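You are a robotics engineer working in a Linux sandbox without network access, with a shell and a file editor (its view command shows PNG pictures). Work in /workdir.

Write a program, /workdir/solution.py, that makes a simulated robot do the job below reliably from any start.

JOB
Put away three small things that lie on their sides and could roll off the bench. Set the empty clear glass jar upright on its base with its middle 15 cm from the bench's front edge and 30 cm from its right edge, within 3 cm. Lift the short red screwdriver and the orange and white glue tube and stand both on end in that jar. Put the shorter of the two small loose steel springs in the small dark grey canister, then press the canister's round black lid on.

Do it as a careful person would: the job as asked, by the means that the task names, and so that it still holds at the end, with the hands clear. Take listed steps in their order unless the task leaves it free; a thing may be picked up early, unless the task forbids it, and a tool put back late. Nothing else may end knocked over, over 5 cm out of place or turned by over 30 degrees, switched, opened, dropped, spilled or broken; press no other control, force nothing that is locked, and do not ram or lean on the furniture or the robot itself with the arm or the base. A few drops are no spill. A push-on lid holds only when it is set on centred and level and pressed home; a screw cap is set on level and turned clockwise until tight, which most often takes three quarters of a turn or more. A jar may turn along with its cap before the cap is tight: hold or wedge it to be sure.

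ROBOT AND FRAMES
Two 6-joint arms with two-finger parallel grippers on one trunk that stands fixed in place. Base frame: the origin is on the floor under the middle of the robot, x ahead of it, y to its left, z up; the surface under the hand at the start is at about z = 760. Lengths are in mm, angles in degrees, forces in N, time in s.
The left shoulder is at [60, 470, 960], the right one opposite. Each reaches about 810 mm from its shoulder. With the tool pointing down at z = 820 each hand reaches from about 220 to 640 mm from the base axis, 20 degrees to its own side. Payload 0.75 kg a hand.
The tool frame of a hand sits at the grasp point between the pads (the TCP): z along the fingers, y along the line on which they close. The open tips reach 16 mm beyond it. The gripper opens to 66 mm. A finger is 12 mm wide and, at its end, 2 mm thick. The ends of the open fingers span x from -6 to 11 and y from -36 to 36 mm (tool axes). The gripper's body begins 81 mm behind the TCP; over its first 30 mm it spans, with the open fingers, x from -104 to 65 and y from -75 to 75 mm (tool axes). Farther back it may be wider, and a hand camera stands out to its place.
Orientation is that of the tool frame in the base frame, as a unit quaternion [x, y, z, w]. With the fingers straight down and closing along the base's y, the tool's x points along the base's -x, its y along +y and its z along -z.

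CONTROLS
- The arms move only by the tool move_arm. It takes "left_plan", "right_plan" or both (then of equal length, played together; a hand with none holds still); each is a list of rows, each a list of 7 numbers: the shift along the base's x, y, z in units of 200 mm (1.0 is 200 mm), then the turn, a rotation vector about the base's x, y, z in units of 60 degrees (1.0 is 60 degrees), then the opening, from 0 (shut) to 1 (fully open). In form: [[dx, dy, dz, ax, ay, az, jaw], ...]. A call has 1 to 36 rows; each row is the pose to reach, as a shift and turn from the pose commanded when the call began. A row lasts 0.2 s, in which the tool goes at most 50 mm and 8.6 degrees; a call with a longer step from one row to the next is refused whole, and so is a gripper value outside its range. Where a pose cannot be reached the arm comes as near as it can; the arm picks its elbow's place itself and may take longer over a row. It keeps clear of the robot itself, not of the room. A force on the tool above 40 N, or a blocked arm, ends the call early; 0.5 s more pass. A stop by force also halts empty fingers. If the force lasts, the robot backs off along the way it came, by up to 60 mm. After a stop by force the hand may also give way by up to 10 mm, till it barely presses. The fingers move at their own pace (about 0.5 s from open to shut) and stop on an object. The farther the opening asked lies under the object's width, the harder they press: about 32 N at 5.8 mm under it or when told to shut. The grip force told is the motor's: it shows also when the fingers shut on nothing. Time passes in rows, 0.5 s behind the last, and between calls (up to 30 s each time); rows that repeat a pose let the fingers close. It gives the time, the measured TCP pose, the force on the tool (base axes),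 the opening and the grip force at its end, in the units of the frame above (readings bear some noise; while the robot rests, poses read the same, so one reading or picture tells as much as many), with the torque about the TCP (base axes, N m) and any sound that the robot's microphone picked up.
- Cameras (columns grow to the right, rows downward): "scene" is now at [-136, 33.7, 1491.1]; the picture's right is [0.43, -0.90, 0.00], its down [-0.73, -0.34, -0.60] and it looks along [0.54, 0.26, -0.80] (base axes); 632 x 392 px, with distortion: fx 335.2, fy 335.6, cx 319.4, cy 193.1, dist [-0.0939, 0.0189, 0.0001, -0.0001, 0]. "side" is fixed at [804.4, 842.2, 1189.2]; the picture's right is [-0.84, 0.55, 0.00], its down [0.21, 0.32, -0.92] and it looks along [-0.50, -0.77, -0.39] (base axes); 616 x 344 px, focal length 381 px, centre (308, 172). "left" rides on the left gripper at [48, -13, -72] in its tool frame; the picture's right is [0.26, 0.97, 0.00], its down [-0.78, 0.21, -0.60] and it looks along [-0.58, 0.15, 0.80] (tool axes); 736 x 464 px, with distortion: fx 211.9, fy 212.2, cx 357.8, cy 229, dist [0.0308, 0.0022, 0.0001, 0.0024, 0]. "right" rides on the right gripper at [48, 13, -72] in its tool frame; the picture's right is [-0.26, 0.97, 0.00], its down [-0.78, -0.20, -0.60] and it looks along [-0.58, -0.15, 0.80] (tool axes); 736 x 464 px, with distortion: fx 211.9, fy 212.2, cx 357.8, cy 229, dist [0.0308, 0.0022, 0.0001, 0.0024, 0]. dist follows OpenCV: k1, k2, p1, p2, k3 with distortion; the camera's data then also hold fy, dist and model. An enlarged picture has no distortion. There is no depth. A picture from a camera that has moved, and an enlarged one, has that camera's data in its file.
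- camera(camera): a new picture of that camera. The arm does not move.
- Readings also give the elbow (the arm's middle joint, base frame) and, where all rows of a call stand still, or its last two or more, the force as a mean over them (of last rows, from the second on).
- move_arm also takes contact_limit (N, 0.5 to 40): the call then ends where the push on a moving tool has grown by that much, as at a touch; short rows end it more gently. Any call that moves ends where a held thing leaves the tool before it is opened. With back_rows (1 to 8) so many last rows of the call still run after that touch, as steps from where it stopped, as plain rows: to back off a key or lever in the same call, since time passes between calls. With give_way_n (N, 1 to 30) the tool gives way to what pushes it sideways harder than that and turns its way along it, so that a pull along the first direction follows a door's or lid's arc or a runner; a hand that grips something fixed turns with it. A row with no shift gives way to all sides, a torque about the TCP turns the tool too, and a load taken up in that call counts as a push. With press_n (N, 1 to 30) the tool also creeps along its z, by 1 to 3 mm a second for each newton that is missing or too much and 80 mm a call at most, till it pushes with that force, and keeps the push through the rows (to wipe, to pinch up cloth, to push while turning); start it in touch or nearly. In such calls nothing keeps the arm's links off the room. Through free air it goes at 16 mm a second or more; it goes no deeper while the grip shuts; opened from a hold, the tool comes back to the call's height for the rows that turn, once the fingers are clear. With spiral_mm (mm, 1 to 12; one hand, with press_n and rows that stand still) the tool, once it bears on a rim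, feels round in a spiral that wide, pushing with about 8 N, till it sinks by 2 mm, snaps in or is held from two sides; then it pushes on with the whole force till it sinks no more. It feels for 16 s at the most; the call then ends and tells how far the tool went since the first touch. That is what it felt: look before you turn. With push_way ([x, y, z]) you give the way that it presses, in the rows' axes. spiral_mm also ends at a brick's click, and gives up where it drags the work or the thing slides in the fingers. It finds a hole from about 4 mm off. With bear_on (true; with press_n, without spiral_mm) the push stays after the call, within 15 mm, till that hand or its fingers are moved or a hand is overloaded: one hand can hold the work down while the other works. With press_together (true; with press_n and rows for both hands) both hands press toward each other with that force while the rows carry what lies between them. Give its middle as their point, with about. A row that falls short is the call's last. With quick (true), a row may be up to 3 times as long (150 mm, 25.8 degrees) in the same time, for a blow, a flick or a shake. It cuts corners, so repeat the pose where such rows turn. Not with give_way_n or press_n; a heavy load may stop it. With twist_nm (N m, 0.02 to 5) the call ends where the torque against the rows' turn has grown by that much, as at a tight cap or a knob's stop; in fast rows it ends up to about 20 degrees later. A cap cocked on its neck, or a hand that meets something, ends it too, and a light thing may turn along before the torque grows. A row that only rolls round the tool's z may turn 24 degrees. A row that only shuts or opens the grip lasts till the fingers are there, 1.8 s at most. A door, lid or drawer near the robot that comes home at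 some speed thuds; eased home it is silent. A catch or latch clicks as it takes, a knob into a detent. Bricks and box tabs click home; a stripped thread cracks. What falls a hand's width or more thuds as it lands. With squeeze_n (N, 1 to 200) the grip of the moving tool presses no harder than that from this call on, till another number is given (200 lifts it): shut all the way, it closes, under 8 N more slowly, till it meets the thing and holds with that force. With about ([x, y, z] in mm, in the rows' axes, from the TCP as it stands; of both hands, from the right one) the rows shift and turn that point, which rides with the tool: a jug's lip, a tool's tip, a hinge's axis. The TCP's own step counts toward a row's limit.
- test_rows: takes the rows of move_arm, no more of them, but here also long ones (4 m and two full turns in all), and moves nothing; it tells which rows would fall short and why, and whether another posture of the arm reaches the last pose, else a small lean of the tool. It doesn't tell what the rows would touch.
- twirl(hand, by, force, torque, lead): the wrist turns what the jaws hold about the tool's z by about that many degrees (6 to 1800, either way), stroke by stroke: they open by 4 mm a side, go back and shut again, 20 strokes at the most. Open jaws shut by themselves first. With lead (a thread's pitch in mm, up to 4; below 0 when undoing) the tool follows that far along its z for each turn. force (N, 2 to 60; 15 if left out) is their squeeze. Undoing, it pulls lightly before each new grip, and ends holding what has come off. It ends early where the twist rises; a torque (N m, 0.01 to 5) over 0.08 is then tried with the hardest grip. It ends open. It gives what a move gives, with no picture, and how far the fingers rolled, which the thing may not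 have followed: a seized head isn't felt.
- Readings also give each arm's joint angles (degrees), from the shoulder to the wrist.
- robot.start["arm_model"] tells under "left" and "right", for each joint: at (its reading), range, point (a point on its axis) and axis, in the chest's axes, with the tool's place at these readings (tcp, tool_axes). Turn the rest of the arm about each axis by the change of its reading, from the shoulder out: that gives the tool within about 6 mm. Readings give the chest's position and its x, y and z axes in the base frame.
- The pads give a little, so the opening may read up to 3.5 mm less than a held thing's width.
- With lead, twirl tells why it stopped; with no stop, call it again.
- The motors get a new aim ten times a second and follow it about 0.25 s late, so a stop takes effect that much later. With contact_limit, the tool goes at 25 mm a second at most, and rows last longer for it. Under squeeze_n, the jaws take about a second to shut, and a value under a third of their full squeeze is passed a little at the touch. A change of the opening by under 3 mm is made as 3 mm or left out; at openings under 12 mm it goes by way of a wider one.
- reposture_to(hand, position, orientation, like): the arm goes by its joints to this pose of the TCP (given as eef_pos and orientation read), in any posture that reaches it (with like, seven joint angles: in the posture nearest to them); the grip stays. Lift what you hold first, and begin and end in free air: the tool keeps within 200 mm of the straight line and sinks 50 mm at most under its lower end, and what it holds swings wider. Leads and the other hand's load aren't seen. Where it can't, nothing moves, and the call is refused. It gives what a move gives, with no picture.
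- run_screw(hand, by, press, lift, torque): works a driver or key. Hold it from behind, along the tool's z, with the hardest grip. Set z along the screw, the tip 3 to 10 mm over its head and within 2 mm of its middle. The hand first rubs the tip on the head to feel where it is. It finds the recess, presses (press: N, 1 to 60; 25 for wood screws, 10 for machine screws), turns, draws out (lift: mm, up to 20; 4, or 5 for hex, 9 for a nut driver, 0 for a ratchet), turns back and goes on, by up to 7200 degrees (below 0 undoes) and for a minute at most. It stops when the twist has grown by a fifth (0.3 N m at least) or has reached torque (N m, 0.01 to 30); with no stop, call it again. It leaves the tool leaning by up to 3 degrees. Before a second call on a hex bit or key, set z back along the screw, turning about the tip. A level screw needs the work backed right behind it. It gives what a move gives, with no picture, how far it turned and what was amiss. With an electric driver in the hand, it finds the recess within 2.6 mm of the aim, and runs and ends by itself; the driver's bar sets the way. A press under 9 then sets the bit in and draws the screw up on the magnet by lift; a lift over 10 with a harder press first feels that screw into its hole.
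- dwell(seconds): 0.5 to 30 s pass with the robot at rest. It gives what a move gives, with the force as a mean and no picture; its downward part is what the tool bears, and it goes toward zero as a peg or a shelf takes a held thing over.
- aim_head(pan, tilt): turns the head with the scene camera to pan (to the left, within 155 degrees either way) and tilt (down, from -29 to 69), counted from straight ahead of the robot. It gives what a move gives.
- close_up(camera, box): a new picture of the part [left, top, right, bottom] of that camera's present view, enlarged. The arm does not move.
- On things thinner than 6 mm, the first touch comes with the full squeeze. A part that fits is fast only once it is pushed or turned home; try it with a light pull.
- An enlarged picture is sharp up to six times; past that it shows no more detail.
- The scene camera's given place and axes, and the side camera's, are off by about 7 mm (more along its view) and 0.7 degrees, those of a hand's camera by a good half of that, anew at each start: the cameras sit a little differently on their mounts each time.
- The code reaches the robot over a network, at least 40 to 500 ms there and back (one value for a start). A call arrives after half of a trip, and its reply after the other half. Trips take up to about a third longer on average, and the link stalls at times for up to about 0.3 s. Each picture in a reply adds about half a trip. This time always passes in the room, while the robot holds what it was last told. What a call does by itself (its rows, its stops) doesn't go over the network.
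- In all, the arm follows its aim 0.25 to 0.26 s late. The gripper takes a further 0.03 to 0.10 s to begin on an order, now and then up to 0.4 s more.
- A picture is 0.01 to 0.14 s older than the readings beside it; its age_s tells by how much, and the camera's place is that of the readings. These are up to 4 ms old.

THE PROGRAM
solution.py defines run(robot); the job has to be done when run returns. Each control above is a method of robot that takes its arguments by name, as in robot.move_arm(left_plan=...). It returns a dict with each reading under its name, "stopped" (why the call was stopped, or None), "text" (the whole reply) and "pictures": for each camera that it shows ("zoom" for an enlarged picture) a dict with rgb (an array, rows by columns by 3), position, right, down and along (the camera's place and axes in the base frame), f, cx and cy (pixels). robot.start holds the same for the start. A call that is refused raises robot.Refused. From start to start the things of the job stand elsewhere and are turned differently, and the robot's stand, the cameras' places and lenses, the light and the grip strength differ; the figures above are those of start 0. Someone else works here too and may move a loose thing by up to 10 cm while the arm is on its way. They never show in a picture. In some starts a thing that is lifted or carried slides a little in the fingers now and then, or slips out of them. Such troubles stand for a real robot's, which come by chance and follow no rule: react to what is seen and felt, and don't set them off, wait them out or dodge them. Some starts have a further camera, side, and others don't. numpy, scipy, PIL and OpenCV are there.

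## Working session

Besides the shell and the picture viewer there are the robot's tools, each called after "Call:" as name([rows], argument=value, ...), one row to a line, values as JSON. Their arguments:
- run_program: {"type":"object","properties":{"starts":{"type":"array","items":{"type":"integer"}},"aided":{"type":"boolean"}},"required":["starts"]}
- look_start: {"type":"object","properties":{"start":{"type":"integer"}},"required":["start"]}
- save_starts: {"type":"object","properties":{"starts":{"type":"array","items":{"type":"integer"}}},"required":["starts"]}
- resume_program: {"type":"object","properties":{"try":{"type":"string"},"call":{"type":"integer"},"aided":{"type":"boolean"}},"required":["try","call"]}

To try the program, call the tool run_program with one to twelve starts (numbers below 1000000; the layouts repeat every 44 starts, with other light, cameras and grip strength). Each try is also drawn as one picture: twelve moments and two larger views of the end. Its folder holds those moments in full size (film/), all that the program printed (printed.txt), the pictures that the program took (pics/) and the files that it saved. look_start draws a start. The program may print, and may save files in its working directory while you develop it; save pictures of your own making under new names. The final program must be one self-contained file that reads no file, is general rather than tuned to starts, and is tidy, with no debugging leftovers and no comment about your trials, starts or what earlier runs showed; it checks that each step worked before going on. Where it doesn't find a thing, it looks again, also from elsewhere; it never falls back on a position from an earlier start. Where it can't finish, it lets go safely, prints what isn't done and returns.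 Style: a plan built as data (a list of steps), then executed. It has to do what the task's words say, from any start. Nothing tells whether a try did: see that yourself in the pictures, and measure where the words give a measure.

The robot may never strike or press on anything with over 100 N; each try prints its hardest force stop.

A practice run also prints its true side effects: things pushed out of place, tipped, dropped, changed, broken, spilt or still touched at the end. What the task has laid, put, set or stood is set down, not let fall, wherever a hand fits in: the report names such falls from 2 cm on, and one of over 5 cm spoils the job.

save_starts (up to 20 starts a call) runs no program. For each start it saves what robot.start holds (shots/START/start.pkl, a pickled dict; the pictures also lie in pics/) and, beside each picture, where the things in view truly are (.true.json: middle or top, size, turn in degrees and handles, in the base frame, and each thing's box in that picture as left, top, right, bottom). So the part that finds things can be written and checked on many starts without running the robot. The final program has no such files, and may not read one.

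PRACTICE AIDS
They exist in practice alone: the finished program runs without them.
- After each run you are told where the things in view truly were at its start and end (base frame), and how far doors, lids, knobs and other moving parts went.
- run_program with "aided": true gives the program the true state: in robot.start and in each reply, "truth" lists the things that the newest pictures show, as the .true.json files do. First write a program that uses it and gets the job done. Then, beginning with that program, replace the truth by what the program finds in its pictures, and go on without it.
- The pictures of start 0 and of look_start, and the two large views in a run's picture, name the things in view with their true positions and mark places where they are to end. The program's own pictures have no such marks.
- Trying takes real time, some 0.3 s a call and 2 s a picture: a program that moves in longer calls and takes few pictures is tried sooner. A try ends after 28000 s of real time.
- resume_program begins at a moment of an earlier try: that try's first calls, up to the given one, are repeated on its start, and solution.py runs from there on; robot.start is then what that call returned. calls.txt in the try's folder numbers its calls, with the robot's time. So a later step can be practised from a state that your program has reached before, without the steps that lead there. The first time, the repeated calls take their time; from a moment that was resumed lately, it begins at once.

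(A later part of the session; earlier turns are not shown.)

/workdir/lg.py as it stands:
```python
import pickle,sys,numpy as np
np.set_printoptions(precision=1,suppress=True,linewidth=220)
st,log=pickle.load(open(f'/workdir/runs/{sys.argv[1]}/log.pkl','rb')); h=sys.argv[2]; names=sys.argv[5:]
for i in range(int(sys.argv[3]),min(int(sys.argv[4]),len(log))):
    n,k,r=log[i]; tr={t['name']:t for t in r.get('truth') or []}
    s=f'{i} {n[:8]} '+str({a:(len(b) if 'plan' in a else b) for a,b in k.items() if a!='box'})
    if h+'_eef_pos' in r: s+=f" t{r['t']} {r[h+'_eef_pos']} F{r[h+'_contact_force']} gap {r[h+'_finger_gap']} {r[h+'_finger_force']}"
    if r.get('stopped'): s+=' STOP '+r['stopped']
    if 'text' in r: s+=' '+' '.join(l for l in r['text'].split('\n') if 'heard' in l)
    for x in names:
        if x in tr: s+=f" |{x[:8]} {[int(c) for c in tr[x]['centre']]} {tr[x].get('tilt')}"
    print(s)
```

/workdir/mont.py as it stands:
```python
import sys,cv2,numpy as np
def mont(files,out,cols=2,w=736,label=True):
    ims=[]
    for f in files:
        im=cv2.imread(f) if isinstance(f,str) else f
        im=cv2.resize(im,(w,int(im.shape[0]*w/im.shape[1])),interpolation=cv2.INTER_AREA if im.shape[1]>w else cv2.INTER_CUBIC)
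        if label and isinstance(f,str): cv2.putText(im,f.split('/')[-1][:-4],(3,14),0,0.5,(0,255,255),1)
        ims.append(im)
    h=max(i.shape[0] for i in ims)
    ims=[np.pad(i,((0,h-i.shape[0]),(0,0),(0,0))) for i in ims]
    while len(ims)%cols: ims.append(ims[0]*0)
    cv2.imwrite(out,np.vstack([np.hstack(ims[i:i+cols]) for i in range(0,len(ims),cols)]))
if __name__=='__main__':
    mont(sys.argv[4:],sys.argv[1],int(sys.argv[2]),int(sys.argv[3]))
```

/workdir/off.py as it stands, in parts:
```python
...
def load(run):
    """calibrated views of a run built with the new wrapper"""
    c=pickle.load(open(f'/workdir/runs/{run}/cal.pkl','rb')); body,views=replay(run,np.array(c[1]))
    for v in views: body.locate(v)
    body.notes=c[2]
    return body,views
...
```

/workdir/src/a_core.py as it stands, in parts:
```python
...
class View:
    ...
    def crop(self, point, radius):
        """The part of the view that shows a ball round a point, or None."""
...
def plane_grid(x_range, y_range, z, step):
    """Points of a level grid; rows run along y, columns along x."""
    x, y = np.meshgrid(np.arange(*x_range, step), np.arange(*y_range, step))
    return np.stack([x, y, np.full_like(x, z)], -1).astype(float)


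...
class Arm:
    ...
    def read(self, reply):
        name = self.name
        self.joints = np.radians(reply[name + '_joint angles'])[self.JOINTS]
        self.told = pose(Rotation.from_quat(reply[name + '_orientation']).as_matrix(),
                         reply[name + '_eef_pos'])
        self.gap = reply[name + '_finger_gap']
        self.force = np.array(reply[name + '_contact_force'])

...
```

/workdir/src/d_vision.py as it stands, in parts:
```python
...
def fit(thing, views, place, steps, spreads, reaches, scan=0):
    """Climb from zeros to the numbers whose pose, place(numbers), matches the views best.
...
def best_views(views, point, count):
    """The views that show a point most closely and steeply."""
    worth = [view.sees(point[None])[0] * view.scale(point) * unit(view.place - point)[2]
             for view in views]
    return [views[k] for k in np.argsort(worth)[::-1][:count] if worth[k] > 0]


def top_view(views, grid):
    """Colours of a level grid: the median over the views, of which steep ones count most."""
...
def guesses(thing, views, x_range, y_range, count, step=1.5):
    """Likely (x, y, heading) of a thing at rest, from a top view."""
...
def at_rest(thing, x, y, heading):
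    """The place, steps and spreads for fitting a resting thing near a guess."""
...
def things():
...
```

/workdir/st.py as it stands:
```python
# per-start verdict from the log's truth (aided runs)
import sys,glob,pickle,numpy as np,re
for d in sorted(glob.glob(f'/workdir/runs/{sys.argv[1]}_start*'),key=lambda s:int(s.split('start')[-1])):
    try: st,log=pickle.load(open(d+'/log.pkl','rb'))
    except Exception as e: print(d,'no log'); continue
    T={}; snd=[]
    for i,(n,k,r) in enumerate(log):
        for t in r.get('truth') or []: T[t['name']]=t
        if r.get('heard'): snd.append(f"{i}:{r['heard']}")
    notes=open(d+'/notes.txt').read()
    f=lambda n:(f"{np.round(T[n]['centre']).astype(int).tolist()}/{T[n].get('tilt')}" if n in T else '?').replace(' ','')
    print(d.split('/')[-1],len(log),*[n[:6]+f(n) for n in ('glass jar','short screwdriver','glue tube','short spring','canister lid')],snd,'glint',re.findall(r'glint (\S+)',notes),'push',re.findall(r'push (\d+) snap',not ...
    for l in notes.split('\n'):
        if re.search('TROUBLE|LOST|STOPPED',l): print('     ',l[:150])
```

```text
truly, at the end (base frame, mm): glass jar middle [367.0, 100.0, 792.0], turned 36.0 degrees; workbench end top [300.0, 0.0, 760.0], turned -90.0 degrees; short screwdriver middle [358.0, 110.0, 811.0], turned -143.0 degrees; glue tube middle [373.0, 93.0, 795.0], turned 153.0 degrees; short spring middle [245.0, 40.0, 777.0], turned -88.0 degrees; canister middle [244.0, 40.0, 784.0], turned 140.0 degrees; insulating tape middle [393.0, 408.0, 786.0], turned -90.0 degrees; soldering iron middle [410.0, 295.0, 837.0], turned 28.0 degrees; insulating tape middle [402.0, 395.0, 768.0], turned -90.0 degrees; long-nose pliers middle [468.0, 464.0, 766.0], turned -173.0 degrees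; long-nose pliers handle middle [449.0, 448.0, 766.0], turned to -0.0 degrees (shut 0.0, open 28.0); sixth tuner key middle [509.0, 550.0, 795.0], turned to -0.0 degrees (shut 0.0, open 360.0); large screwdriver middle [541.0, 548.0, 773.0], turned -65.0 degrees; guitar string middle [352.0, 677.0, 777.0]; fifth tuner key middle [536.0, 537.0, 795.0], turned to -0.0 degrees (shut 0.0, open 360.0); tape scrap middle [447.0, 382.0, 766.0], turned -90.0 degrees
truly, parts that move: slip-joint pliers handle turns from 0 (shut) to 28 (open) degrees: 0 at the start, 0 to 0 on the way, 0 at the end; long-nose pliers handle turns from 0 (shut) to 28 (open) degrees: -0 at the start, -0 to -0 on the way, -0 at the end; sixth tuner key turns from 0 (shut) to 360 (open) degrees: -0 at the start, -0 to -0 on the way, -0 at the end; fifth tuner key turns from 0 (shut) to 360 (open) degrees: -0 at the start, -0 to -0 on the way, -0 at the end; fourth tuner key turns from 0 (shut) to 360 (open) degrees: -0 at the start, -0 to -0 on the way, -0 at the end; third tuner key turns from 0 (shut) to 360 (open) degrees: -0 at the start, -0 to -0 on the way, -0 at the end; second tuner key turns from 0 (shut) to 360 (open) degrees: -0 at the start, -0 to -0 on the way, -0 at the end; first tuner key turns from 0 (shut) to 360 (open) degrees: -0 at the start, -0 to -0 on the way, -0 at the end
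real s 1129

start 116: the program ran to its end; ended at 718 s after 327 calls; force stops 0; side effects: none; picture: runs/023_start116/film.png
truly, at the start (base frame, mm): glass jar middle [388.0, -41.0, 792.0], turned -53.0 degrees; workbench end top [300.0, 0.0, 760.0], turned -90.0 degrees; short screwdriver middle [582.0, 403.0, 770.0], turned -99.0 degrees; glue tube middle [585.0, 439.0, 767.0], turned 23.0 degrees; short spring middle [586.0, 305.0, 764.0], turned -69.0 degrees; canister middle [256.0, -77.0, 784.0], turned 76.0 degrees; soldering iron middle [409.0, 295.0, 837.0], turned 28.0 degrees; canister lid middle [320.0, -110.0, 763.0], turned -90.0 degrees; lid middle [542.0, -59.0, 824.0], turned -155.0 degrees; flux jar middle [542.0, -59.0, 794.0], turned -155.0 degrees; insulating tape middle [393.0, 408.0, 786.0], turned -90.0 degrees; slip-joint pliers middle [405.0, 272.0, 768.0], turned -155.0 degrees; slip-joint pliers handle middle [395.0, 246.0, 768.0], turned to 0.0 degrees (shut 0.0, open 28.0); iron stand middle [494.0, 355.0, 807.0], turned -165.0 degrees; insulating tape middle [402.0, 395.0, 768.0], turned -90.0 degrees; drilling block middle [566.0, 32.0, 802.0], turned -152.0 degrees
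truly, at the end (base frame, mm): glass jar middle [362.0, 102.0, 792.0], turned -55.0 degrees; workbench end top [300.0, 0.0, 760.0], turned -90.0 degrees; short screwdriver middle [356.0, 115.0, 811.0], turned -138.0 degrees; glue tube middle [364.0, 94.0, 795.0], turned 133.0 degrees; short spring middle [255.0, -76.0, 777.0], turned -139.0 degrees; canister middle [253.0, -78.0, 784.0], turned 76.0 degrees; insulating tape middle [393.0, 408.0, 786.0], turned -90.0 degrees; soldering iron middle [409.0, 295.0, 837.0], turned 28.0 degrees; guitar string middle [351.0, 609.0, 767.0]; insulating tape middle [402.0, 395.0, 768.0], turned -90.0 degrees; long-nose pliers middle [467.0, 464.0, 766.0], turned -173.0 degrees; long-nose pliers handle middle [449.0, 448.0, 766.0], turned to -0.0 degrees (shut 0.0, open 28.0); large screwdriver middle [541.0, 548.0, 773.0], turned -65.0 degrees; guitar string middle [352.0, 677.0, 777.0]; fifth tuner key middle [536.0, 537.0, 795.0], turned to -0.0 degrees (shut 0.0, open 360.0); tape scrap middle [447.0, 382.0, 766.0], turned -90.0 degrees
truly, parts that move: slip-joint pliers handle turns from 0 (shut) to 28 (open) degrees: 0 at the start, 0 to 0 on the way, 0 at the end; long-nose pliers handle turns from 0 (shut) to 28 (open) degrees: -0 at the start, -0 to -0 on the way, -0 at the end; sixth tuner key turns from 0 (shut) to 360 (open) degrees: -0 at the start, -0 to -0 on the way, -0 at the end; fifth tuner key turns from 0 (shut) to 360 (open) degrees: -0 at the start, -0 to -0 on the way, -0 at the end; fourth tuner key turns from 0 (shut) to 360 (open) degrees: -0 at the start, -0 to -0 on the way, -0 at the end; third tuner key turns from 0 (shut) to 360 (open) degrees: -0 at the start, -0 to -0 on the way, -0 at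 the end; second tuner key turns from 0 (shut) to 360 (open) degrees: -0 at the start, -0 to -0 on the way, -0 at the end; first tuner key turns from 0 (shut) to 360 (open) degrees: -0 at the start, -0 to -0 on the way, -0 at the end
real s 1138

start 117: the program ran to its end; ended at 588 s after 331 calls; force stops 0; side effects: none; picture: runs/023_start117/film.png
truly, at the start (base frame, mm): glass jar middle [454.0, -93.0, 792.0], turned -89.0 degrees; workbench end top [300.0, -50.0, 760.0], turned -90.0 degrees; short screwdriver middle [582.0, 353.0, 770.0], turned -99.0 degrees; glue tube middle [585.0, 389.0, 767.0], turned 23.0 degrees; short spring middle [586.0, 254.0, 764.0], turned -69.0 degrees; canister middle [282.0, 14.0, 784.0], turned -25.0 degrees; soldering iron middle [409.0, 245.0, 837.0], turned 28.0 degrees; lid middle [542.0, -109.0, 824.0], turned -155.0 degrees; canister lid middle [320.0, -160.0, 763.0], turned -90.0 degrees; flux jar middle [542.0, -109.0, 794.0], turned -155.0 degrees; handle rest middle [289.0, 180.0, 808.0], turned -152.0 degrees; cloth tape middle [479.0, 96.0, 784.0], turned -90.0 degrees; drilling block middle [566.0, -19.0, 802.0], turned -152.0 degrees; slip-joint pliers handle middle [395.0, 196.0, 768.0], turned to 0.0 degrees (shut 0.0, open 28.0); slip-joint pliers middle [405.0, 222.0, 768.0], turned -155.0 degrees; long spring middle [506.0, 167.0, 764.0], turned -55.0 degrees
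truly, at the end (base frame, mm): glass jar middle [365.0, 60.0, 792.0], turned -74.0 degrees; workbench end top [300.0, -50.0, 760.0], turned -90.0 degrees; short screwdriver middle [355.0, 71.0, 811.0], turned -139.0 degrees; glue tube middle [368.0, 53.0, 795.0], turned 144.0 degrees; short spring middle [282.0, 13.0, 777.0], turned -138.0 degrees; canister middle [282.0, 11.0, 784.0], turned -25.0 degrees; guitar string middle [351.0, 559.0, 767.0]; guitar string middle [352.0, 627.0, 777.0]; insulating tape middle [393.0, 358.0, 786.0], turned -90.0 degrees; guitar neck middle [429.0, 610.0, 781.0], turned -33.0 degrees; large screwdriver middle [541.0, 498.0, 773.0], turned -65.0 degrees; long-nose pliers middle [468.0, 414.0, 766.0], turned -173.0 degrees; long-nose pliers handle middle [449.0, 398.0, 766.0], turned to -0.0 degrees (shut 0.0, open 28.0); fifth tuner key middle [536.0, 487.0, 795.0], turned to -0.0 degrees (shut 0.0, open 360.0); insulating tape middle [402.0, 345.0, 768.0], turned -90.0 degrees; soldering iron middle [410.0, 245.0, 837.0], turned 28.0 degrees
truly, parts that move: slip-joint pliers handle turns from 0 (shut) to 28 (open) degrees: 0 at the start, 0 to 0 on the way, 0 at the end; long-nose pliers handle turns from 0 (shut) to 28 (open) degrees: -0 at the start, -0 to -0 on the way, -0 at the end; fifth tuner key turns from 0 (shut) to 360 (open) degrees: -0 at the start, -0 to -0 on the way, -0 at the end; sixth tuner key turns from 0 (shut) to 360 (open) degrees: -0 at the start, -0 to -0 on the way, -0 at the end; fourth tuner key turns from 0 (shut) to 360 (open) degrees: -0 at the start, -0 to -0 on the way, -0 at the end; third tuner key turns from 0 (shut) to 360 (open) degrees: -0 at the start, -0 to -0 on the way, -0 at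 the end; second tuner key turns from 0 (shut) to 360 (open) degrees: -0 at the start, -0 to -0 on the way, -0 at the end; first tuner key turns from 0 (shut) to 360 (open) degrees: -0 at the start, -0 to -0 on the way, -0 at the end
real s 1103

start 118: the program ran to its end; ended at 622 s after 345 calls; force stops 0; side effects: none; picture: runs/023_start118/film.png
truly, at the start (base frame, mm): glass jar middle [409.0, 3.0, 792.0], turned -86.0 degrees; workbench end top [300.0, 50.0, 760.0], turned -90.0 degrees; short screwdriver middle [582.0, 453.0, 770.0], turned -99.0 degrees; glue tube middle [585.0, 489.0, 767.0], turned 23.0 degrees; short spring middle [586.0, 354.0, 764.0], turned -69.0 degrees; canister middle [249.0, 11.0, 784.0], turned -139.0 degrees; canister lid middle [320.0, -60.0, 763.0], turned -90.0 degrees; soldering iron middle [409.0, 345.0, 837.0], turned 28.0 degrees; lid middle [542.0, -9.0, 824.0], turned -155.0 degrees; flux jar middle [542.0, -9.0, 794.0], turned -155.0 degrees; drilling block middle [566.0, 81.0, 802.0], turned -152.0 degrees; insulating tape middle [393.0, 458.0, 786.0], turned -90.0 degrees; handle rest middle [289.0, 280.0, 808.0], turned -152.0 degrees; slip-joint pliers middle [405.0, 322.0, 768.0], turned -155.0 degrees; slip-joint pliers handle middle [395.0, 296.0, 768.0], turned to 0.0 degrees (shut 0.0, open 28.0); insulating tape middle [402.0, 445.0, 768.0], turned -90.0 degrees
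truly, at the end (base frame, mm): glass jar middle [368.0, 146.0, 792.0], turned -89.0 degrees; workbench end top [300.0, 50.0, 760.0], turned -90.0 degrees; short screwdriver middle [357.0, 155.0, 811.0], turned 112.0 degrees; glue tube middle [372.0, 139.0, 795.0], turned 153.0 degrees; short spring middle [252.0, 10.0, 777.0], turned -135.0 degrees; canister middle [250.0, 9.0, 784.0], turned -139.0 degrees; soldering iron middle [409.0, 345.0, 837.0], turned 28.0 degrees; insulating tape middle [393.0, 458.0, 786.0], turned -90.0 degrees; insulating tape middle [402.0, 445.0, 768.0], turned -90.0 degrees; long-nose pliers handle middle [449.0, 498.0, 766.0], turned to -0.0 degrees (shut 0.0, open 28.0); long-nose pliers middle [468.0, 514.0, 766.0], turned -173.0 degrees; tape scrap middle [447.0, 432.0, 766.0], turned -90.0 degrees; large screwdriver middle [541.0, 598.0, 773.0], turned -65.0 degrees; guitar string middle [351.0, 659.0, 767.0]; sixth tuner key middle [509.0, 600.0, 795.0], turned to -0.0 degrees (shut 0.0, open 360.0); iron stand middle [494.0, 405.0, 807.0], turned -165.0 degrees
truly, parts that move: slip-joint pliers handle turns from 0 (shut) to 28 (open) degrees: 0 at the start, 0 to 0 on the way, 0 at the end; long-nose pliers handle turns from 0 (shut) to 28 (open) degrees: -0 at the start, -0 to -0 on the way, -0 at the end; sixth tuner key turns from 0 (shut) to 360 (open) degrees: -0 at the start, -0 to -0 on the way, -0 at the end; second tuner key turns from 0 (shut) to 360 (open) degrees: -0 at the start, -0 to -0 on the way, -0 at the end; third tuner key turns from 0 (shut) to 360 (open) degrees: -0 at the start, -0 to -0 on the way, -0 at the end; first tuner key turns from 0 (shut) to 360 (open) degrees: -0 at the start, -0 to -0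 on the way, -0 at the end; fourth tuner key turns from 0 (shut) to 360 (open) degrees: -0 at the start, -0 to -0 on the way, -0 at the end; fifth tuner key turns from 0 (shut) to 360 (open) degrees: -0 at the start, -0 to -0 on the way, -0 at the end
real s 1033

start 119: the program ran to its end; ended at 741 s after 344 calls; force stops 0; side effects: none; picture: runs/023_start119/film.png
truly, at the start (base frame, mm): glass jar middle [398.0, -83.0, 792.0], turned -51.0 degrees; workbench end top [300.0, 0.0, 760.0], turned -90.0 degrees; short screwdriver middle [582.0, 403.0, 770.0], turned -99.0 degrees; glue tube middle [585.0, 439.0, 767.0], turned 23.0 degrees; short spring middle [586.0, 305.0, 764.0], turned -69.0 degrees; canister middle [231.0, 55.0, 784.0], turned 91.0 degrees; soldering iron middle [409.0, 295.0, 837.0], turned 28.0 degrees; canister lid middle [320.0, -110.0, 763.0], turned -90.0 degrees; lid middle [542.0, -59.0, 824.0], turned -155.0 degrees; handle rest middle [289.0, 230.0, 808.0], turned -152.0 degrees; flux jar middle [542.0, -59.0, 794.0], turned -155.0 degrees; drilling block middle [566.0, 32.0, 802.0], turned -152.0 degrees; slip-joint pliers middle [405.0, 272.0, 768.0], turned -155.0 degrees; cloth tape middle [479.0, 146.0, 784.0], turned -90.0 degrees; slip-joint pliers handle middle [395.0, 246.0, 768.0], turned to 0.0 degrees (shut 0.0, open 28.0); insulating tape middle [393.0, 408.0, 786.0], turned -90.0 degrees
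truly, at the end (base frame, mm): glass jar middle [360.0, 107.0, 792.0], turned -42.0 degrees; workbench end top [300.0, 0.0, 760.0], turned -90.0 degrees; short screwdriver middle [354.0, 119.0, 811.0], turned -141.0 degrees; glue tube middle [364.0, 97.0, 795.0], turned 133.0 degrees; short spring middle [232.0, 60.0, 777.0], turned -131.0 degrees; canister middle [231.0, 57.0, 784.0], turned 92.0 degrees; insulating tape middle [393.0, 408.0, 786.0], turned -90.0 degrees; guitar string middle [351.0, 609.0, 767.0]; soldering iron middle [409.0, 295.0, 837.0], turned 28.0 degrees; insulating tape middle [402.0, 395.0, 768.0], turned -90.0 degrees; long-nose pliers middle [467.0, 464.0, 766.0], turned -173.0 degrees; long-nose pliers handle middle [449.0, 448.0, 766.0], turned to -0.0 degrees (shut 0.0, open 28.0); sixth tuner key middle [509.0, 551.0, 795.0], turned to -0.0 degrees (shut 0.0, open 360.0); large screwdriver middle [541.0, 548.0, 773.0], turned -65.0 degrees; guitar string middle [352.0, 677.0, 777.0]; fifth tuner key middle [536.0, 537.0, 795.0], turned to -0.0 degrees (shut 0.0, open 360.0)
truly, parts that move: slip-joint pliers handle turns from 0 (shut) to 28 (open) degrees: 0 at the start, 0 to 0 on the way, 0 at the end; long-nose pliers handle turns from 0 (shut) to 28 (open) degrees: -0 at the start, -0 to -0 on the way, -0 at the end; sixth tuner key turns from 0 (shut) to 360 (open) degrees: -0 at the start, -0 to -0 on the way, -0 at the end; fifth tuner key turns from 0 (shut) to 360 (open) degrees: -0 at the start, -0 to -0 on the way, -0 at the end; fourth tuner key turns from 0 (shut) to 360 (open) degrees: -0 at the start, -0 to -0 on the way, -0 at the end; third tuner key turns from 0 (shut) to 360 (open) degrees: -0 at the start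, -0 to -0 on the way, -0 at the end; second tuner key turns from 0 (shut) to 360 (open) degrees: -0 at the start, -0 to -0 on the way, -0 at the end; first tuner key turns from 0 (shut) to 360 (open) degrees: -0 at the start, -0 to -0 on the way, -0 at the end
real s 1157

start 120: the program ran to its end; ended at 782 s after 286 calls; force stops 0; side effects: none; picture: runs/023_start120/film.png
truly, at the start (base frame, mm): glass jar middle [373.0, -91.0, 792.0], turned -99.0 degrees; workbench end top [300.0, 0.0, 760.0], turned -90.0 degrees; short screwdriver middle [582.0, 403.0, 770.0], turned -99.0 degrees; glue tube middle [585.0, 439.0, 767.0], turned 23.0 degrees; short spring middle [586.0, 304.0, 764.0], turned -69.0 degrees; canister middle [260.0, 32.0, 784.0], turned 53.0 degrees; soldering iron middle [409.0, 295.0, 837.0], turned 28.0 degrees; canister lid middle [320.0, -110.0, 763.0], turned -90.0 degrees; lid middle [542.0, -59.0, 824.0], turned -155.0 degrees; flux jar middle [542.0, -59.0, 794.0], turned -155.0 degrees; handle rest middle [289.0, 230.0, 808.0], turned -152.0 degrees; drilling block middle [566.0, 31.0, 802.0], turned -152.0 degrees; cloth tape middle [479.0, 146.0, 784.0], turned -90.0 degrees; slip-joint pliers middle [405.0, 272.0, 768.0], turned -155.0 degrees; slip-joint pliers handle middle [395.0, 246.0, 768.0], turned to 0.0 degrees (shut 0.0, open 28.0); insulating tape middle [393.0, 408.0, 786.0], turned -90.0 degrees
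truly, at the end (base frame, mm): glass jar middle [226.0, -169.0, 792.0], turned -106.0 degrees; workbench end top [300.0, 0.0, 760.0], turned -90.0 degrees; short screwdriver middle [582.0, 403.0, 770.0], turned -99.0 degrees; glue tube middle [585.0, 439.0, 767.0], turned 23.0 degrees; short spring middle [586.0, 304.0, 764.0], turned -69.0 degrees; canister middle [260.0, 32.0, 784.0], turned 53.0 degrees; lid middle [542.0, -59.0, 824.0], turned -155.0 degrees; bag of cable middle [691.0, -111.0, 831.0], turned -90.0 degrees; flux jar middle [542.0, -59.0, 794.0], turned -155.0 degrees; drilling block middle [566.0, 31.0, 802.0], turned -152.0 degrees; bag of sleeving middle [740.0, 51.0, 795.0], turned -60.0 degrees; insulating tape middle [393.0, 408.0, 786.0], turned -90.0 degrees; soldering iron middle [409.0, 295.0, 837.0], turned 28.0 degrees; guitar string middle [351.0, 609.0, 767.0]; insulating tape middle [402.0, 395.0, 768.0], turned -90.0 degrees; long-nose pliers middle [468.0, 464.0, 766.0], turned -173.0 degrees
truly, parts that move: slip-joint pliers handle turns from 0 (shut) to 28 (open) degrees: 0 at the start, 0 to 0 on the way, 0 at the end; long-nose pliers handle turns from 0 (shut) to 28 (open) degrees: -0 at the start, -0 to -0 on the way, -0 at the end; sixth tuner key turns from 0 (shut) to 360 (open) degrees: -0 at the start, -0 to -0 on the way, -0 at the end; fifth tuner key turns from 0 (shut) to 360 (open) degrees: -0 at the start, -0 to -0 on the way, -0 at the end; fourth tuner key turns from 0 (shut) to 360 (open) degrees: -0 at the start, -0 to -0 on the way, -0 at the end; third tuner key turns from 0 (shut) to 360 (open) degrees: -0 at the start, -0 to -0 on the way, -0 at the end
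Could not set the jar at its place at this try: the glass jar was not found.
Could not set the jar at its place at this try: the glass jar was not found.
Could not set the jar at its place at this try: the right hand has no free way.
Could not set the jar at its place at this try: the right hand has no free way.
Could not set the jar at its place at this try: the right hand has no free way.
Could not set the jar at its place at this try: the right hand has no free way.
Not done: set the jar at its place.
Not done: stand the screwdriver in the jar.
Not done: stand the glue tube in the jar.
Not done: put the short spring in the canister.
Not done: press the lid on the canister.
Not done: look over the result.
real s 1067

start 121: the program ran to its end; ended at 640 s after 312 calls; force stops 0; side effects: none; picture: runs/023_start121/film.png
truly, at the start (base frame, mm): glass jar middle [390.0, -56.0, 792.0], turned -20.0 degrees; workbench end top [300.0, 0.0, 760.0], turned -90.0 degrees; short screwdriver middle [582.0, 403.0, 770.0], turned -99.0 degrees; glue tube middle [585.0, 439.0, 767.0], turned 23.0 degrees; short spring middle [586.0, 304.0, 764.0], turned -69.0 degrees; canister middle [246.0, -9.0, 784.0], turned 87.0 degrees; soldering iron middle [409.0, 295.0, 837.0], turned 28.0 degrees; canister lid middle [320.0, -110.0, 763.0], turned -90.0 degrees; lid middle [542.0, -59.0, 824.0], turned -155.0 degrees; insulating tape middle [393.0, 408.0, 786.0], turned -90.0 degrees; flux jar middle [542.0, -59.0, 794.0], turned -155.0 degrees; insulating tape middle [402.0, 395.0, 768.0], turned -90.0 degrees; tape scrap middle [447.0, 382.0, 766.0], turned -90.0 degrees; iron stand middle [494.0, 355.0, 807.0], turned -165.0 degrees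; slip-joint pliers middle [405.0, 272.0, 768.0], turned -155.0 degrees; long-nose pliers handle middle [449.0, 448.0, 766.0], turned to -0.0 degrees (shut 0.0, open 28.0)
truly, at the end (base frame, mm): glass jar middle [365.0, 100.0, 792.0], turned -22.0 degrees; workbench end top [300.0, 0.0, 760.0], turned -90.0 degrees; short screwdriver middle [356.0, 111.0, 811.0], turned -138.0 degrees; glue tube middle [372.0, 93.0, 795.0], turned 108.0 degrees; short spring middle [245.0, -9.0, 777.0], turned -135.0 degrees; canister middle [245.0, -11.0, 784.0], turned 88.0 degrees; insulating tape middle [393.0, 408.0, 786.0], turned -90.0 degrees; soldering iron middle [410.0, 295.0, 837.0], turned 28.0 degrees; guitar string middle [351.0, 609.0, 767.0]; insulating tape middle [402.0, 395.0, 768.0], turned -90.0 degrees; long-nose pliers middle [468.0, 464.0, 766.0], turned -173.0 degrees; long-nose pliers handle middle [449.0, 448.0, 766.0], turned to -0.0 degrees (shut 0.0, open 28.0); sixth tuner key middle [509.0, 550.0, 795.0], turned to -0.0 degrees (shut 0.0, open 360.0); large screwdriver middle [541.0, 548.0, 773.0], turned -65.0 degrees; guitar string middle [352.0, 677.0, 777.0]; tape scrap middle [447.0, 382.0, 766.0], turned -90.0 degrees
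truly, parts that move: long-nose pliers handle turns from 0 (shut) to 28 (open) degrees: -0 at the start, -0 to -0 on the way, -0 at the end; slip-joint pliers handle turns from 0 (shut) to 28 (open) degrees: 0 at the start, 0 to 0 on the way, 0 at the end; sixth tuner key turns from 0 (shut) to 360 (open) degrees: -0 at the start, -0 to -0 on the way, -0 at the end; fifth tuner key turns from 0 (shut) to 360 (open) degrees: -0 at the start, -0 to -0 on the way, -0 at the end; fourth tuner key turns from 0 (shut) to 360 (open) degrees: -0 at the start, -0 to -0 on the way, -0 at the end; third tuner key turns from 0 (shut) to 360 (open) degrees: -0 at the start, -0 to -0 on the way, -0 at the end; second tuner key turns from 0 (shut) to 360 (open) degrees: -0 at the start, -0 to -0 on the way, -0 at the end; first tuner key turns from 0 (shut) to 360 (open) degrees: -0 at the start, -0 to -0 on the way, -0 at the end
real s 1119

start 122: the program ran to its end; ended at 704 s after 341 calls; force stops 0; side effects: none; picture: runs/023_start122/film.png
truly, at the start (base frame, mm): glass jar middle [428.0, -90.0, 792.0], turned 168.0 degrees; workbench end top [300.0, 0.0, 760.0], turned -90.0 degrees; short screwdriver middle [582.0, 403.0, 770.0], turned -99.0 degrees; glue tube middle [585.0, 439.0, 767.0], turned 23.0 degrees; short spring middle [586.0, 304.0, 764.0], turned -69.0 degrees; canister middle [335.0, -51.0, 784.0], turned -54.0 degrees; soldering iron middle [409.0, 295.0, 837.0], turned 28.0 degrees; handle rest middle [289.0, 230.0, 808.0], turned -152.0 degrees; canister lid middle [320.0, -110.0, 763.0], turned -90.0 degrees; slip-joint pliers middle [405.0, 272.0, 768.0], turned -155.0 degrees; slip-joint pliers handle middle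 [395.0, 246.0, 768.0], turned to 0.0 degrees (shut 0.0, open 28.0); insulating tape middle [393.0, 408.0, 786.0], turned -90.0 degrees; insulating tape middle [402.0, 395.0, 768.0], turned -90.0 degrees; cloth tape middle [479.0, 146.0, 784.0], turned -90.0 degrees; lid middle [542.0, -59.0, 824.0], turned -155.0 degrees; tape scrap middle [447.0, 382.0, 766.0], turned -90.0 degrees
truly, at the end (base frame, mm): glass jar middle [354.0, 108.0, 792.0], turned -139.0 degrees; workbench end top [300.0, 0.0, 760.0], turned -90.0 degrees; short screwdriver middle [347.0, 121.0, 811.0], turned -137.0 degrees; glue tube middle [359.0, 100.0, 795.0], turned 153.0 degrees; short spring middle [337.0, -44.0, 777.0], turned -96.0 degrees; canister middle [333.0, -49.0, 784.0], turned -54.0 degrees; insulating tape middle [393.0, 408.0, 786.0], turned -90.0 degrees; guitar string middle [351.0, 609.0, 767.0]; soldering iron middle [410.0, 295.0, 837.0], turned 28.0 degrees; insulating tape middle [402.0, 395.0, 768.0], turned -90.0 degrees; long-nose pliers middle [468.0, 464.0, 766.0], turned -173.0 degrees; long-nose pliers handle middle [449.0, 448.0, 766.0], turned to -0.0 degrees (shut 0.0, open 28.0); large screwdriver middle [541.0, 548.0, 773.0], turned -65.0 degrees; sixth tuner key middle [509.0, 550.0, 795.0], turned to 0.0 degrees (shut 0.0, open 360.0); guitar string middle [352.0, 677.0, 777.0]; tape scrap middle [447.0, 382.0, 766.0], turned -90.0 degrees
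truly, parts that move: slip-joint pliers handle turns from 0 (shut) to 28 (open) degrees: 0 at the start, 0 to 0 on the way, 0 at the end; long-nose pliers handle turns from 0 (shut) to 28 (open) degrees: -0 at the start, -0 to -0 on the way, -0 at the end; sixth tuner key turns from 0 (shut) to 360 (open) degrees: -0 at the start, -0 to -0 on the way, 0 at the end; fifth tuner key turns from 0 (shut) to 360 (open) degrees: -0 at the start, -0 to -0 on the way, 0 at the end; fourth tuner key turns from 0 (shut) to 360 (open) degrees: -0 at the start, -0 to -0 on the way, -0 at the end; third tuner key turns from 0 (shut) to 360 (open) degrees: -0 at the start, -0 to -0 on the way, -0 at the end; second tuner key turns from 0 (shut) to 360 (open) degrees: -0 at the start, -0 to -0 on the way, -0 at the end; first tuner key turns from 0 (shut) to 360 (open) degrees: -0 at the start, -0 to -0 on the way, 0 at the end
real s 1135

start 123: the program ran to its end; ended at 639 s after 343 calls; force stops 0; side effects: none; picture: runs/023_start123/film.png
truly, at the start (base frame, mm): glass jar middle [462.0, -59.0, 792.0], turned -85.0 degrees; workbench end top [300.0, 0.0, 760.0], turned -90.0 degrees; short screwdriver middle [582.0, 403.0, 770.0], turned -99.0 degrees; glue tube middle [585.0, 439.0, 767.0], turned 23.0 degrees; short spring middle [586.0, 304.0, 764.0], turned -69.0 degrees; canister middle [265.0, 50.0, 784.0], turned 92.0 degrees; soldering iron middle [409.0, 295.0, 837.0], turned 28.0 degrees; handle rest middle [289.0, 230.0, 808.0], turned -152.0 degrees; canister lid middle [320.0, -110.0, 763.0], turned -90.0 degrees; slip-joint pliers middle [405.0, 272.0, 768.0], turned -155.0 degrees; slip-joint pliers handle middle [395.0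, 246.0, 768.0], turned to 0.0 degrees (shut 0.0, open 28.0); insulating tape middle [393.0, 408.0, 786.0], turned -90.0 degrees; insulating tape middle [402.0, 395.0, 768.0], turned -90.0 degrees; lid middle [542.0, -59.0, 824.0], turned -155.0 degrees; tape scrap middle [447.0, 382.0, 766.0], turned -90.0 degrees; cloth tape middle [479.0, 146.0, 784.0], turned -90.0 degrees
truly, at the end (base frame, mm): glass jar middle [356.0, 105.0, 792.0], turned -39.0 degrees; workbench end top [300.0, 0.0, 760.0], turned -90.0 degrees; short screwdriver middle [350.0, 115.0, 811.0], turned -134.0 degrees; glue tube middle [361.0, 98.0, 795.0], turned 153.0 degrees; short spring middle [266.0, 50.0, 777.0], turned -151.0 degrees; canister middle [264.0, 47.0, 784.0], turned 92.0 degrees; insulating tape middle [393.0, 408.0, 786.0], turned -90.0 degrees; soldering iron middle [409.0, 295.0, 837.0], turned 28.0 degrees; insulating tape middle [402.0, 395.0, 768.0], turned -90.0 degrees; long-nose pliers middle [468.0, 464.0, 766.0], turned -173.0 degrees; guitar string middle [351.0, 609.0, 767.0]; long-nose pliers handle middle [449.0, 448.0, 766.0], turned to -0.0 degrees (shut 0.0, open 28.0); large screwdriver middle [541.0, 548.0, 773.0], turned -65.0 degrees; sixth tuner key middle [509.0, 550.0, 795.0], turned to -0.0 degrees (shut 0.0, open 360.0); tape scrap middle [447.0, 382.0, 766.0], turned -90.0 degrees; fifth tuner key middle [536.0, 537.0, 795.0], turned to -0.0 degrees (shut 0.0, open 360.0)
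truly, parts that move: slip-joint pliers handle turns from 0 (shut) to 28 (open) degrees: 0 at the start, 0 to 0 on the way, 0 at the end; long-nose pliers handle turns from 0 (shut) to 28 (open) degrees: -0 at the start, -0 to -0 on the way, -0 at the end; sixth tuner key turns from 0 (shut) to 360 (open) degrees: -0 at the start, -0 to -0 on the way, -0 at the end; fifth tuner key turns from 0 (shut) to 360 (open) degrees: -0 at the start, -0 to -0 on the way, -0 at the end; fourth tuner key turns from 0 (shut) to 360 (open) degrees: -0 at the start, -0 to -0 on the way, -0 at the end; third tuner key turns from 0 (shut) to 360 (open) degrees: -0 at the start, -0 to -0 on the way, -0 at the end; second tuner key turns from 0 (shut) to 360 (open) degrees: -0 at the start, -0 to -0 on the way, -0 at the end; first tuner key turns from 0 (shut) to 360 (open) degrees: -0 at the start, -0 to -0 on the way, -0 at the end
real s 1129
```

```bash
cd /workdir && python3 st.py 023 | cut -c1-230; awk '$1>=87' runs/023_start120/notes.txt | grep -v "look round" | cut -c1-220 | head -50; python3 lg.py 023_start120 left 86 100 'glass jar' 'canister lid'
```

```text
023_start112 382 glass [420,105,792]/0 short [411,115,811]/180 glue t[425,97,795]/180 short [348,120,777]/0 canist[348,122,809]/0 ['366:snap'] glint ['1.53'] push ['8']
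023_start113 326 glass [361,106,792]/0 short [353,117,811]/180 glue t[366,99,795]/180 short [327,-5,777]/180 canist[326,-9,809]/0 ['310:snap'] glint ['1.15'] push ['12']
023_start114 317 glass [359,103,792]/0 short [351,116,811]/180 glue t[367,94,795]/180 short [279,6,777]/180 canist[276,4,809]/0 ['301:snap'] glint ['0.91'] push ['8']
023_start115 348 glass [367,100,792]/0 short [358,110,811]/180 glue t[373,93,795]/180 short [245,40,777]/0 canist[244,40,809]/0 ['332:snap'] glint ['1.55'] push ['12']
023_start116 327 glass [362,102,792]/0 short [356,115,811]/180 glue t[364,94,795]/180 short [255,-76,777]/180 canist[253,-78,809]/0 ['311:snap'] glint ['1.01'] push ['8']
023_start117 331 glass [365,60,792]/0 short [355,71,811]/180 glue t[368,53,795]/180 short [282,13,777]/180 canist[282,11,809]/0 ['315:snap'] glint ['1.31'] push ['16']
023_start118 345 glass [368,146,792]/0 short [357,155,811]/180 glue t[372,139,795]/180 short [252,10,777]/180 canist[250,9,809]/0 ['329:snap'] glint ['1.18'] push ['16']
023_start119 344 glass [360,107,792]/0 short [354,119,811]/180 glue t[364,97,795]/180 short [232,60,777]/180 canist[231,57,809]/0 ['328:snap'] glint ['1.43'] push ['20']
023_start120 286 glass [226,-169,792]/0 short [582,403,770]/83 glue t[585,439,767]/90 short [586,304,764]/90 canist[320,-110,763]/0 ['89:thud'] glint [] push []
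      185 TROUBLE the glass jar was not found
      269 TROUBLE the glass jar was not found
      274 TROUBLE the right hand has no free way
      277 TROUBLE the right hand has no free way
      280 TROUBLE the right hand has no free way
      285 TROUBLE the right hand has no free way
023_start121 312 glass [365,100,792]/0 short [356,111,811]/180 glue t[372,93,795]/180 short [245,-9,777]/180 canist[245,-11,809]/0 ['296:snap'] glint ['1.16'] push ['16']
023_start122 341 glass [354,108,792]/0 short [347,121,811]/180 glue t[359,100,795]/180 short [337,-44,777]/0 canist[333,-49,809]/0 ['325:snap'] glint ['0.89'] push ['12']
023_start123 343 glass [356,105,792]/0 short [350,115,811]/180 glue t[361,98,795]/180 short [266,50,777]/180 canist[264,47,809]/0 ['327:snap'] glint ['1.43'] push ['12']
90 touch right -0.0 [0.5 0.2 8.9]
91 spot glass jar [([655.0, -115.0], 0.36), ([545.0, 7.0], 0.34), ([395.0, 396.0], 0.33)] [226.0, -169.0, 792.0] tilt 0
91 look at the glass jar cost 44.4 [('right', 'h-14 p40 r0', 16, 31)]
93 refit glass jar 0.25 by [-2.2  7.6  0. ] vs truth [426.6, 62.0, 0.5] tilt 0/0
93 look at the glass jar cost 16.0 [('right', 'h44 p40 r0', 36, 43)]
95 refit glass jar 0.35 by [0.5 1.9 0. ] vs truth [319.5, 177.8, 0.5] tilt 0/0
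95 look at the glass jar cost 3.7 [('left', 'h-12 p-15 r0', 44, 92)]
98 refit glass jar 0.23 by [-2.9 -0.3  0. ] vs truth [166.5, 564.8, 0.5] tilt 0/0
98 spot canister [([258.0, 34.0], 0.76), ([530.0, -59.0], 0.33), ([730.0, 57.0], 0.33)] [260.0, 32.0, 784.0] tilt 0
98 spot canister lid [([316.0, -109.0], 0.74), ([255.0, 31.0], 0.42), ([537.0, -7.0], 0.42)] [320.0, -110.0, 763.0] tilt 0
98 spot screwdriver [([577.0, 404.0], 0.71), ([546.0, 401.0], 0.32), ([412.0, 466.0], 0.29)] [582.0, 403.0, 770.0] tilt 83
98 spot glue tube [([578.0, 443.0], 0.69), ([586.0, 426.0], 0.36), ([569.0, 458.0], 0.26)] [585.0, 439.0, 767.0] tilt 90
98 == set the jar at its place
98 spot glass jar [([655.0, -115.0], 0.36), ([545.0, 7.0], 0.34), ([395.0, 396.0], 0.33)] [226.0, -169.0, 792.0] tilt 0
98 look at the glass jar cost 45.6 [('right', 'h-14 p40 r0', 16, 31)]
99 look at the glass jar cost 17.6 [('right', 'h44 p40 r0', 36, 43)]
101 refit glass jar 0.36 by [0.7 2.5 0. ] vs truth [319.8, 178.4, 0.5] tilt 0/0
101 look at the glass jar cost 3.7 [('left', 'h-12 p-15 r0', 44, 92)]
104 refit glass jar 0.21 by [-2.2 -0.3  0. ] vs truth [167.1, 564.8, 0.5] tilt 0/0
178 spot glass jar [([546.0, 7.0], 0.37), ([395.0, 393.0], 0.31), ([443.0, 122.0], 0.3)] [226.0, -169.0, 792.0] tilt 0
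178 look at the glass jar cost 17.6 [('right', 'h44 p40 r0', 36, 44)]
180 refit glass jar 0.37 by [4.  4.5 0. ] vs truth [323.7, 180.6, 0.5] tilt 0/0
180 look at the glass jar cost 3.7 [('left', 'h-13 p-15 r0', 44, 91)]
183 refit glass jar 0.2 by [-3.6  0.6  0. ] vs truth [165.7, 563.1, 0.5] tilt 0/0
183 look at the glass jar cost 7.8 [('left', 'h-42 p0 r0', 35, 160)]
185 refit glass jar 0.26 by [6.1 2.6 0. ] vs truth [223.1, 293.1, 0.5] tilt 0/0
185 TROUBLE the glass jar was not found
185 == set the jar at its place
185 spot glass jar [([546.0, 7.0], 0.37), ([395.0, 393.0], 0.31), ([443.0, 122.0], 0.3)] [226.0, -169.0, 792.0] tilt 0
185 look at the glass jar cost 16.1 [('left', 'h-44 p40 r0', 38, 77)]
187 refit glass jar 0.27 by [ 1.8 -4.8  0. ] vs truth [321.5, 171.4, 0.5] tilt 0/0
187 look at the glass jar cost 4.3 [('left', 'h-13 p-15 r0', 44, 91)]
189 refit glass jar 0.2 by [-3.1 -0.7  0. ] vs truth [166.2, 561.8, 0.5] tilt 0/0
189 look at the glass jar cost 7.8 [('left', 'h-42 p0 r0', 35, 160)]
191 refit glass jar 0.28 by [5.5 3.2 0. ] vs truth [222.5, 293.6, 0.5] tilt 0/0
265 spot glass jar [([545.0, 7.0], 0.39), ([661.0, -117.0], 0.31), ([259.0, 209.0], 0.31)] [226.0, -169.0, 792.0] tilt 0
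265 look at the glass jar cost 17.6 [('right', 'h44 p40 r0', 36, 44)]
267 refit glass jar 0.37 by [4.7 5.  0. ] vs truth [323.9, 181.1, 0.5] tilt 0/0
267 look at the glass jar cost 49.6 [('right', 'h-15 p40 r0', 14, 29)]
269 refit glass jar 0.25 by [ 6.6 -4.4  0. ] vs truth [442.0, 47.3, 0.5] tilt 0/0
269 look at the glass jar cost 4.4 [('left', 'h-53 p-15 r0', 46, 94)]
269 TROUBLE the glass jar was not found
270 == set the jar at its place
270 spot glass jar [([545.0, 7.0], 0.39), ([661.0, -117.0], 0.31), ([259.0, 209.0], 0.31)] [226.0, -169.0, 792.0] tilt 0
270 look at the glass jar cost 17.2 [('right', 'h44 p40 r0', 36, 44)]
272 refit glass jar 0.37 by [-0.4  1.   0. ] vs truth [318.8, 177.1, 0.5] tilt 0/0
272 look at the glass jar cost 52.3 [('right', 'h-15 p40 r0', 14, 29)]
274 refit glass jar 0.28 by [6.1 6.3 0. ] vs truth [441.5, 58.0, 0.5] tilt 0/0
274 look at the glass jar cost 5.1 [('left', 'h-53 p-15 r0', 46, 94)]
274 TROUBLE the right hand has no free way
86 move_arm {'left_plan': 13} t245.3 [331.9, 495.9, 1065.4] F[-2.3, -2.5, -9.2] gap 0.0 23.8 |glass ja [373, -91, 792] 0
87 move_arm {'right_plan': 14} t249.4 [332.1, 496.0, 1066.8] F[0.3, -0.5, -6.2] gap 0.0 24.3 |glass ja [385, -97, 794] 3 |canister [320, -110, 763] 0
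88 move_arm {'right_plan': 4} t251.2 [332.2, 496.0, 1067.2] F[-0.2, -1.0, -4.6] gap 0.0 23.9 |glass ja [235, -168, 797] 10
89 move_arm {'right_plan': 15, 'press_n': 3, 'push_way': [0, 0, -1]} t255.2 [332.2, 496.1, 1067.9] F[0.1, -0.3, -3.7] gap 0.0 24.2 heard: thud |glass ja [226, -169, 792] 0
90 move_arm {'right_plan': 6} t257.3 [332.2, 496.1, 1068.1] F[1.5, -0.2, -2.6] gap 0.0 23.7 |glass ja [226, -169, 792] 0
91 move_arm {'right_plan': 13} t273.9 [332.5, 496.3, 1069.2] F[1.6, -0.1, 0.1] gap 0.0 24.2 |glass ja [226, -169, 792] 0
92 close_up {'camera': 'right'} |glass ja [226, -169, 792] 0
93 move_arm {'right_plan': 11} t278.9 [332.5, 496.3, 1069.4] F[0.7, 0.9, -0.4] gap 0.0 24.0 |glass ja [226, -169, 792] 0
94 close_up {'camera': 'right'} |glass ja [226, -169, 792] 0
95 move_arm {'right_plan': 16} t284.8 [332.4, 496.3, 1069.6] F[0.5, -0.1, 0.8] gap 0.0 24.0 |glass ja [226, -169, 792] 0
96 move_arm {'left_plan': 7} t287.3 [441.4, 383.1, 903.2] F[-15.1, 3.9, -1.4] gap 0.0 23.9 |glass ja [226, -169, 792] 0
97 close_up {'camera': 'left'} |glass ja [226, -169, 792] 0
98 move_arm {'left_plan': 7} t317.8 [331.7, 494.9, 1066.5] F[0.7, -0.7, -9.3] gap 0.0 23.6 |glass ja [226, -169, 792] 0
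99 move_arm {'right_plan': 16} t323.5 [331.9, 495.3, 1068.4] F[2.9, 0.2, -4.1] gap 0.0 23.4 |glass ja [226, -169, 792] 0
```

```bash
cd /workdir && awk '$1<=88' runs/023_start120/notes.txt | cut -c1-220; echo; for d in runs/022_* runs/023_*; do echo $(basename $d) $(grep "spot glass jar" $d/notes.txt | head -2 | sed -E 's/.*jar \[\(\[[^]]*\], ([0-9.]+)\), \(\[[^]]*\], ([0-9.]+).*/\1\/\2/') " refit" $(grep "refit glass jar" $d/notes.txt | awk '{print $5}'); done
```

```text
0 == look over the bench
76 spot glass jar [([655.0, -115.0], 0.36), ([395.0, 396.0], 0.33), ([545.0, 8.0], 0.32)] [373.0, -91.0, 792.0] tilt 0
76 look at the glass jar cost 45.5 [('right', 'h-14 p40 r0', 16, 31)]
76 look at the glass jar cost 3.7 [('left', 'h-12 p-15 r0', 48, 103)]
78 refit glass jar 0.33 by [-0.5  3.5  0. ] vs truth [21.9, 490.6, 0.5] tilt 0/0
78 look at the glass jar cost 17.3 [('left', 'h-44 p20 r0', 27, 146)]
80 refit glass jar 0.26 by [ 3.9 -3.   0. ] vs truth [175.5, 95.6, 0.5] tilt 0/0
80 spot canister [([258.0, 34.0], 0.76), ([530.0, -59.0], 0.33), ([729.0, 57.0], 0.32)] [260.0, 32.0, 784.0] tilt 0
80 spot canister lid [([316.0, -109.0], 0.74), ([256.0, 31.0], 0.42), ([537.0, -7.0], 0.42)] [320.0, -110.0, 763.0] tilt 0
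80 spot screwdriver [([577.0, 404.0], 0.71), ([546.0, 404.0], 0.31), ([412.0, 466.0], 0.29)] [582.0, 403.0, 770.0] tilt 83
80 spot glue tube [([578.0, 443.0], 0.69), ([585.0, 425.0], 0.36), ([574.0, 460.0], 0.26)] [585.0, 439.0, 767.0] tilt 90
80 touch the bench cost 0.0 [('left', 'h-52 p0 r0', 35, 35)]
84 touch left -0.8 [ 3.3 -1.5  9.3]
85 touch the bench cost 3.2 [('right', 'h48 p15 r0', 30, 23)]

022_start100 0.65/0.36 0.66/0.36  refit 0.43 0.45 0.41 0.58 0.63 0.58 0.57
022_start101 0.68/0.41 0.7/0.37  refit 0.39 0.34 0.45 0.61 0.6 0.59 0.6 0.61
022_start102 0.62/0.36 0.62/0.36  refit 0.43 0.38 0.36 0.64 0.62 0.64 0.65
022_start103 0.58/0.36 0.61/0.37  refit 0.46 0.42 0.46 0.66 0.65 0.64 0.6
022_start104 0.71/0.38 0.71/0.38  refit 0.54 0.58 0.56 0.59 0.6 0.59 0.59
022_start105 0.57/0.37 0.59/0.35  refit 0.46 0.39 0.41 0.6 0.6 0.59 0.59
022_start106 0.61/0.35 0.61/0.35  refit 0.37 0.4 0.44 0.64 0.61 0.64 0.63 0.57 0.57 0.56
022_start107 0.7/0.36 0.69/0.36  refit 0.38 0.44 0.5 0.57 0.63 0.57 0.58
022_start108 0.64/0.38 0.66/0.36  refit
022_start109 0.71/0.38 0.71/0.36  refit 0.51 0.52 0.5 0.65 0.63 0.65 0.65
022_start110 0.68/0.36 0.69/0.36  refit 0.49 0.51 0.42 0.59 0.64 0.59 0.59
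022_start111 0.65/0.37 0.65/0.38  refit 0.48 0.49 0.61 0.59 0.62 0.58 0.59
023_start112 0.63/0.32 0.63/0.32  refit 0.43 0.38 0.59 0.62 0.64 0.6 0.6
023_start113 0.69/0.34 0.69/0.35  refit 0.44 0.39 0.47 0.55 0.62 0.56 0.55
023_start114 0.6/0.36 0.61/0.36  refit 0.4 0.34 0.46 0.56 0.6 0.56 0.56
023_start115 0.69/0.38 0.69/0.36  refit 0.16 0.5 0.42 0.45 0.57 0.62 0.58 0.58
023_start116 0.71/0.37 0.71/0.37  refit 0.51 0.43 0.41 0.57 0.61 0.57 0.58
023_start117 0.6/0.4 0.6/0.38  refit 0.46 0.42 0.47 0.64 0.63 0.63 0.58
023_start118 0.69/0.41 0.69/0.4  refit 0.57 0.49 0.59 0.59 0.62 0.58 0.58
023_start119 0.71/0.36 0.71/0.35  refit 0.52 0.38 0.38 0.58 0.61 0.62 0.6 0.58 0.57
023_start120 0.36/0.33 0.36/0.34  refit 0.33 0.26 0.25 0.35 0.23 0.36 0.21 0.37 0.2 0.26 0.27 0.2 0.28 0.37 0.25 0.37 0.28 0.25 0.28 0.37 0.23
023_start121 0.7/0.34 0.69/0.34  refit 0.53 0.43 0.34 0.59 0.59 0.59 0.58
023_start122 0.67/0.37 0.68/0.36  refit 0.49 0.34 0.45 0.59 0.63 0.59 0.59
023_start123 0.62/0.37 0.62/0.37  refit 0.36 0.43 0.39 0.56 0.6 0.58 0.59
```

```bash
cd /workdir && cat > t43.py <<'EOF'
exec(open('off.py').read())
body,views=load('023_start120')
V=[v for v in views if v.index<76 and (v.zoom or v.camera!='scene')]
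jar=things()['jar']
g=guesses(jar,V,(210,780),(-200,600),40)
print([(round(x),round(y)) for x,y,h in g])
for x,y in ((371,-90),(373,-91),(368,-88)):
    place,*rest=at_rest(jar,x,y,0); near=best_views(V,np.array([x,y,763.]),8)
    print(fit(jar,near,place,*rest,(2.5,1.2)))
grid=plane_grid((250,520),(-200,60),763,0.5); c,seen=top_view(V,grid)
cv2.imwrite('v/a.png',c[...,::-1]); cv2.imwrite('v/b.png',near[0].crop(np.array([373,-91,790.]),90).rgb[...,::-1]);cv2.imwrite('v/c.png',V[0].rgb[...,::-1])
EOF
OMP_NUM_THREADS=1 python3 t43.py; python3 mont.py v/m.png 3 560 v/a.png v/b.png v/c.png
```

```text
[(736, 50), (446, 126), (470, 103), (258, 211), (394, 397), (560, 6), (538, -71), (708, 40), (273, 212), (396, 418), (514, 374), (668, 186), (488, 188), (726, 20), (292, 214), (634, 510), (398, 386), (663, -128), (618, 492), (648, -114), (668, 482), (740, 24), (522, 160), (716, 61), (381, 406), (660, -112), (369, -90), (502, 360), (676, -154), (512, 166), (556, 26), (510, 175), (690, -131), (648, 187), (294, 241), (466, 302), (249, 28), (480, 498), (435, 289), (526, 558)]
(array([-1.8,  1.3]), np.float64(0.7044174597991472))
(array([-3.8,  2.3]), np.float64(0.7040446749512608))
(array([ 1.5, -0.7]), np.float64(0.7081268324334599))
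```

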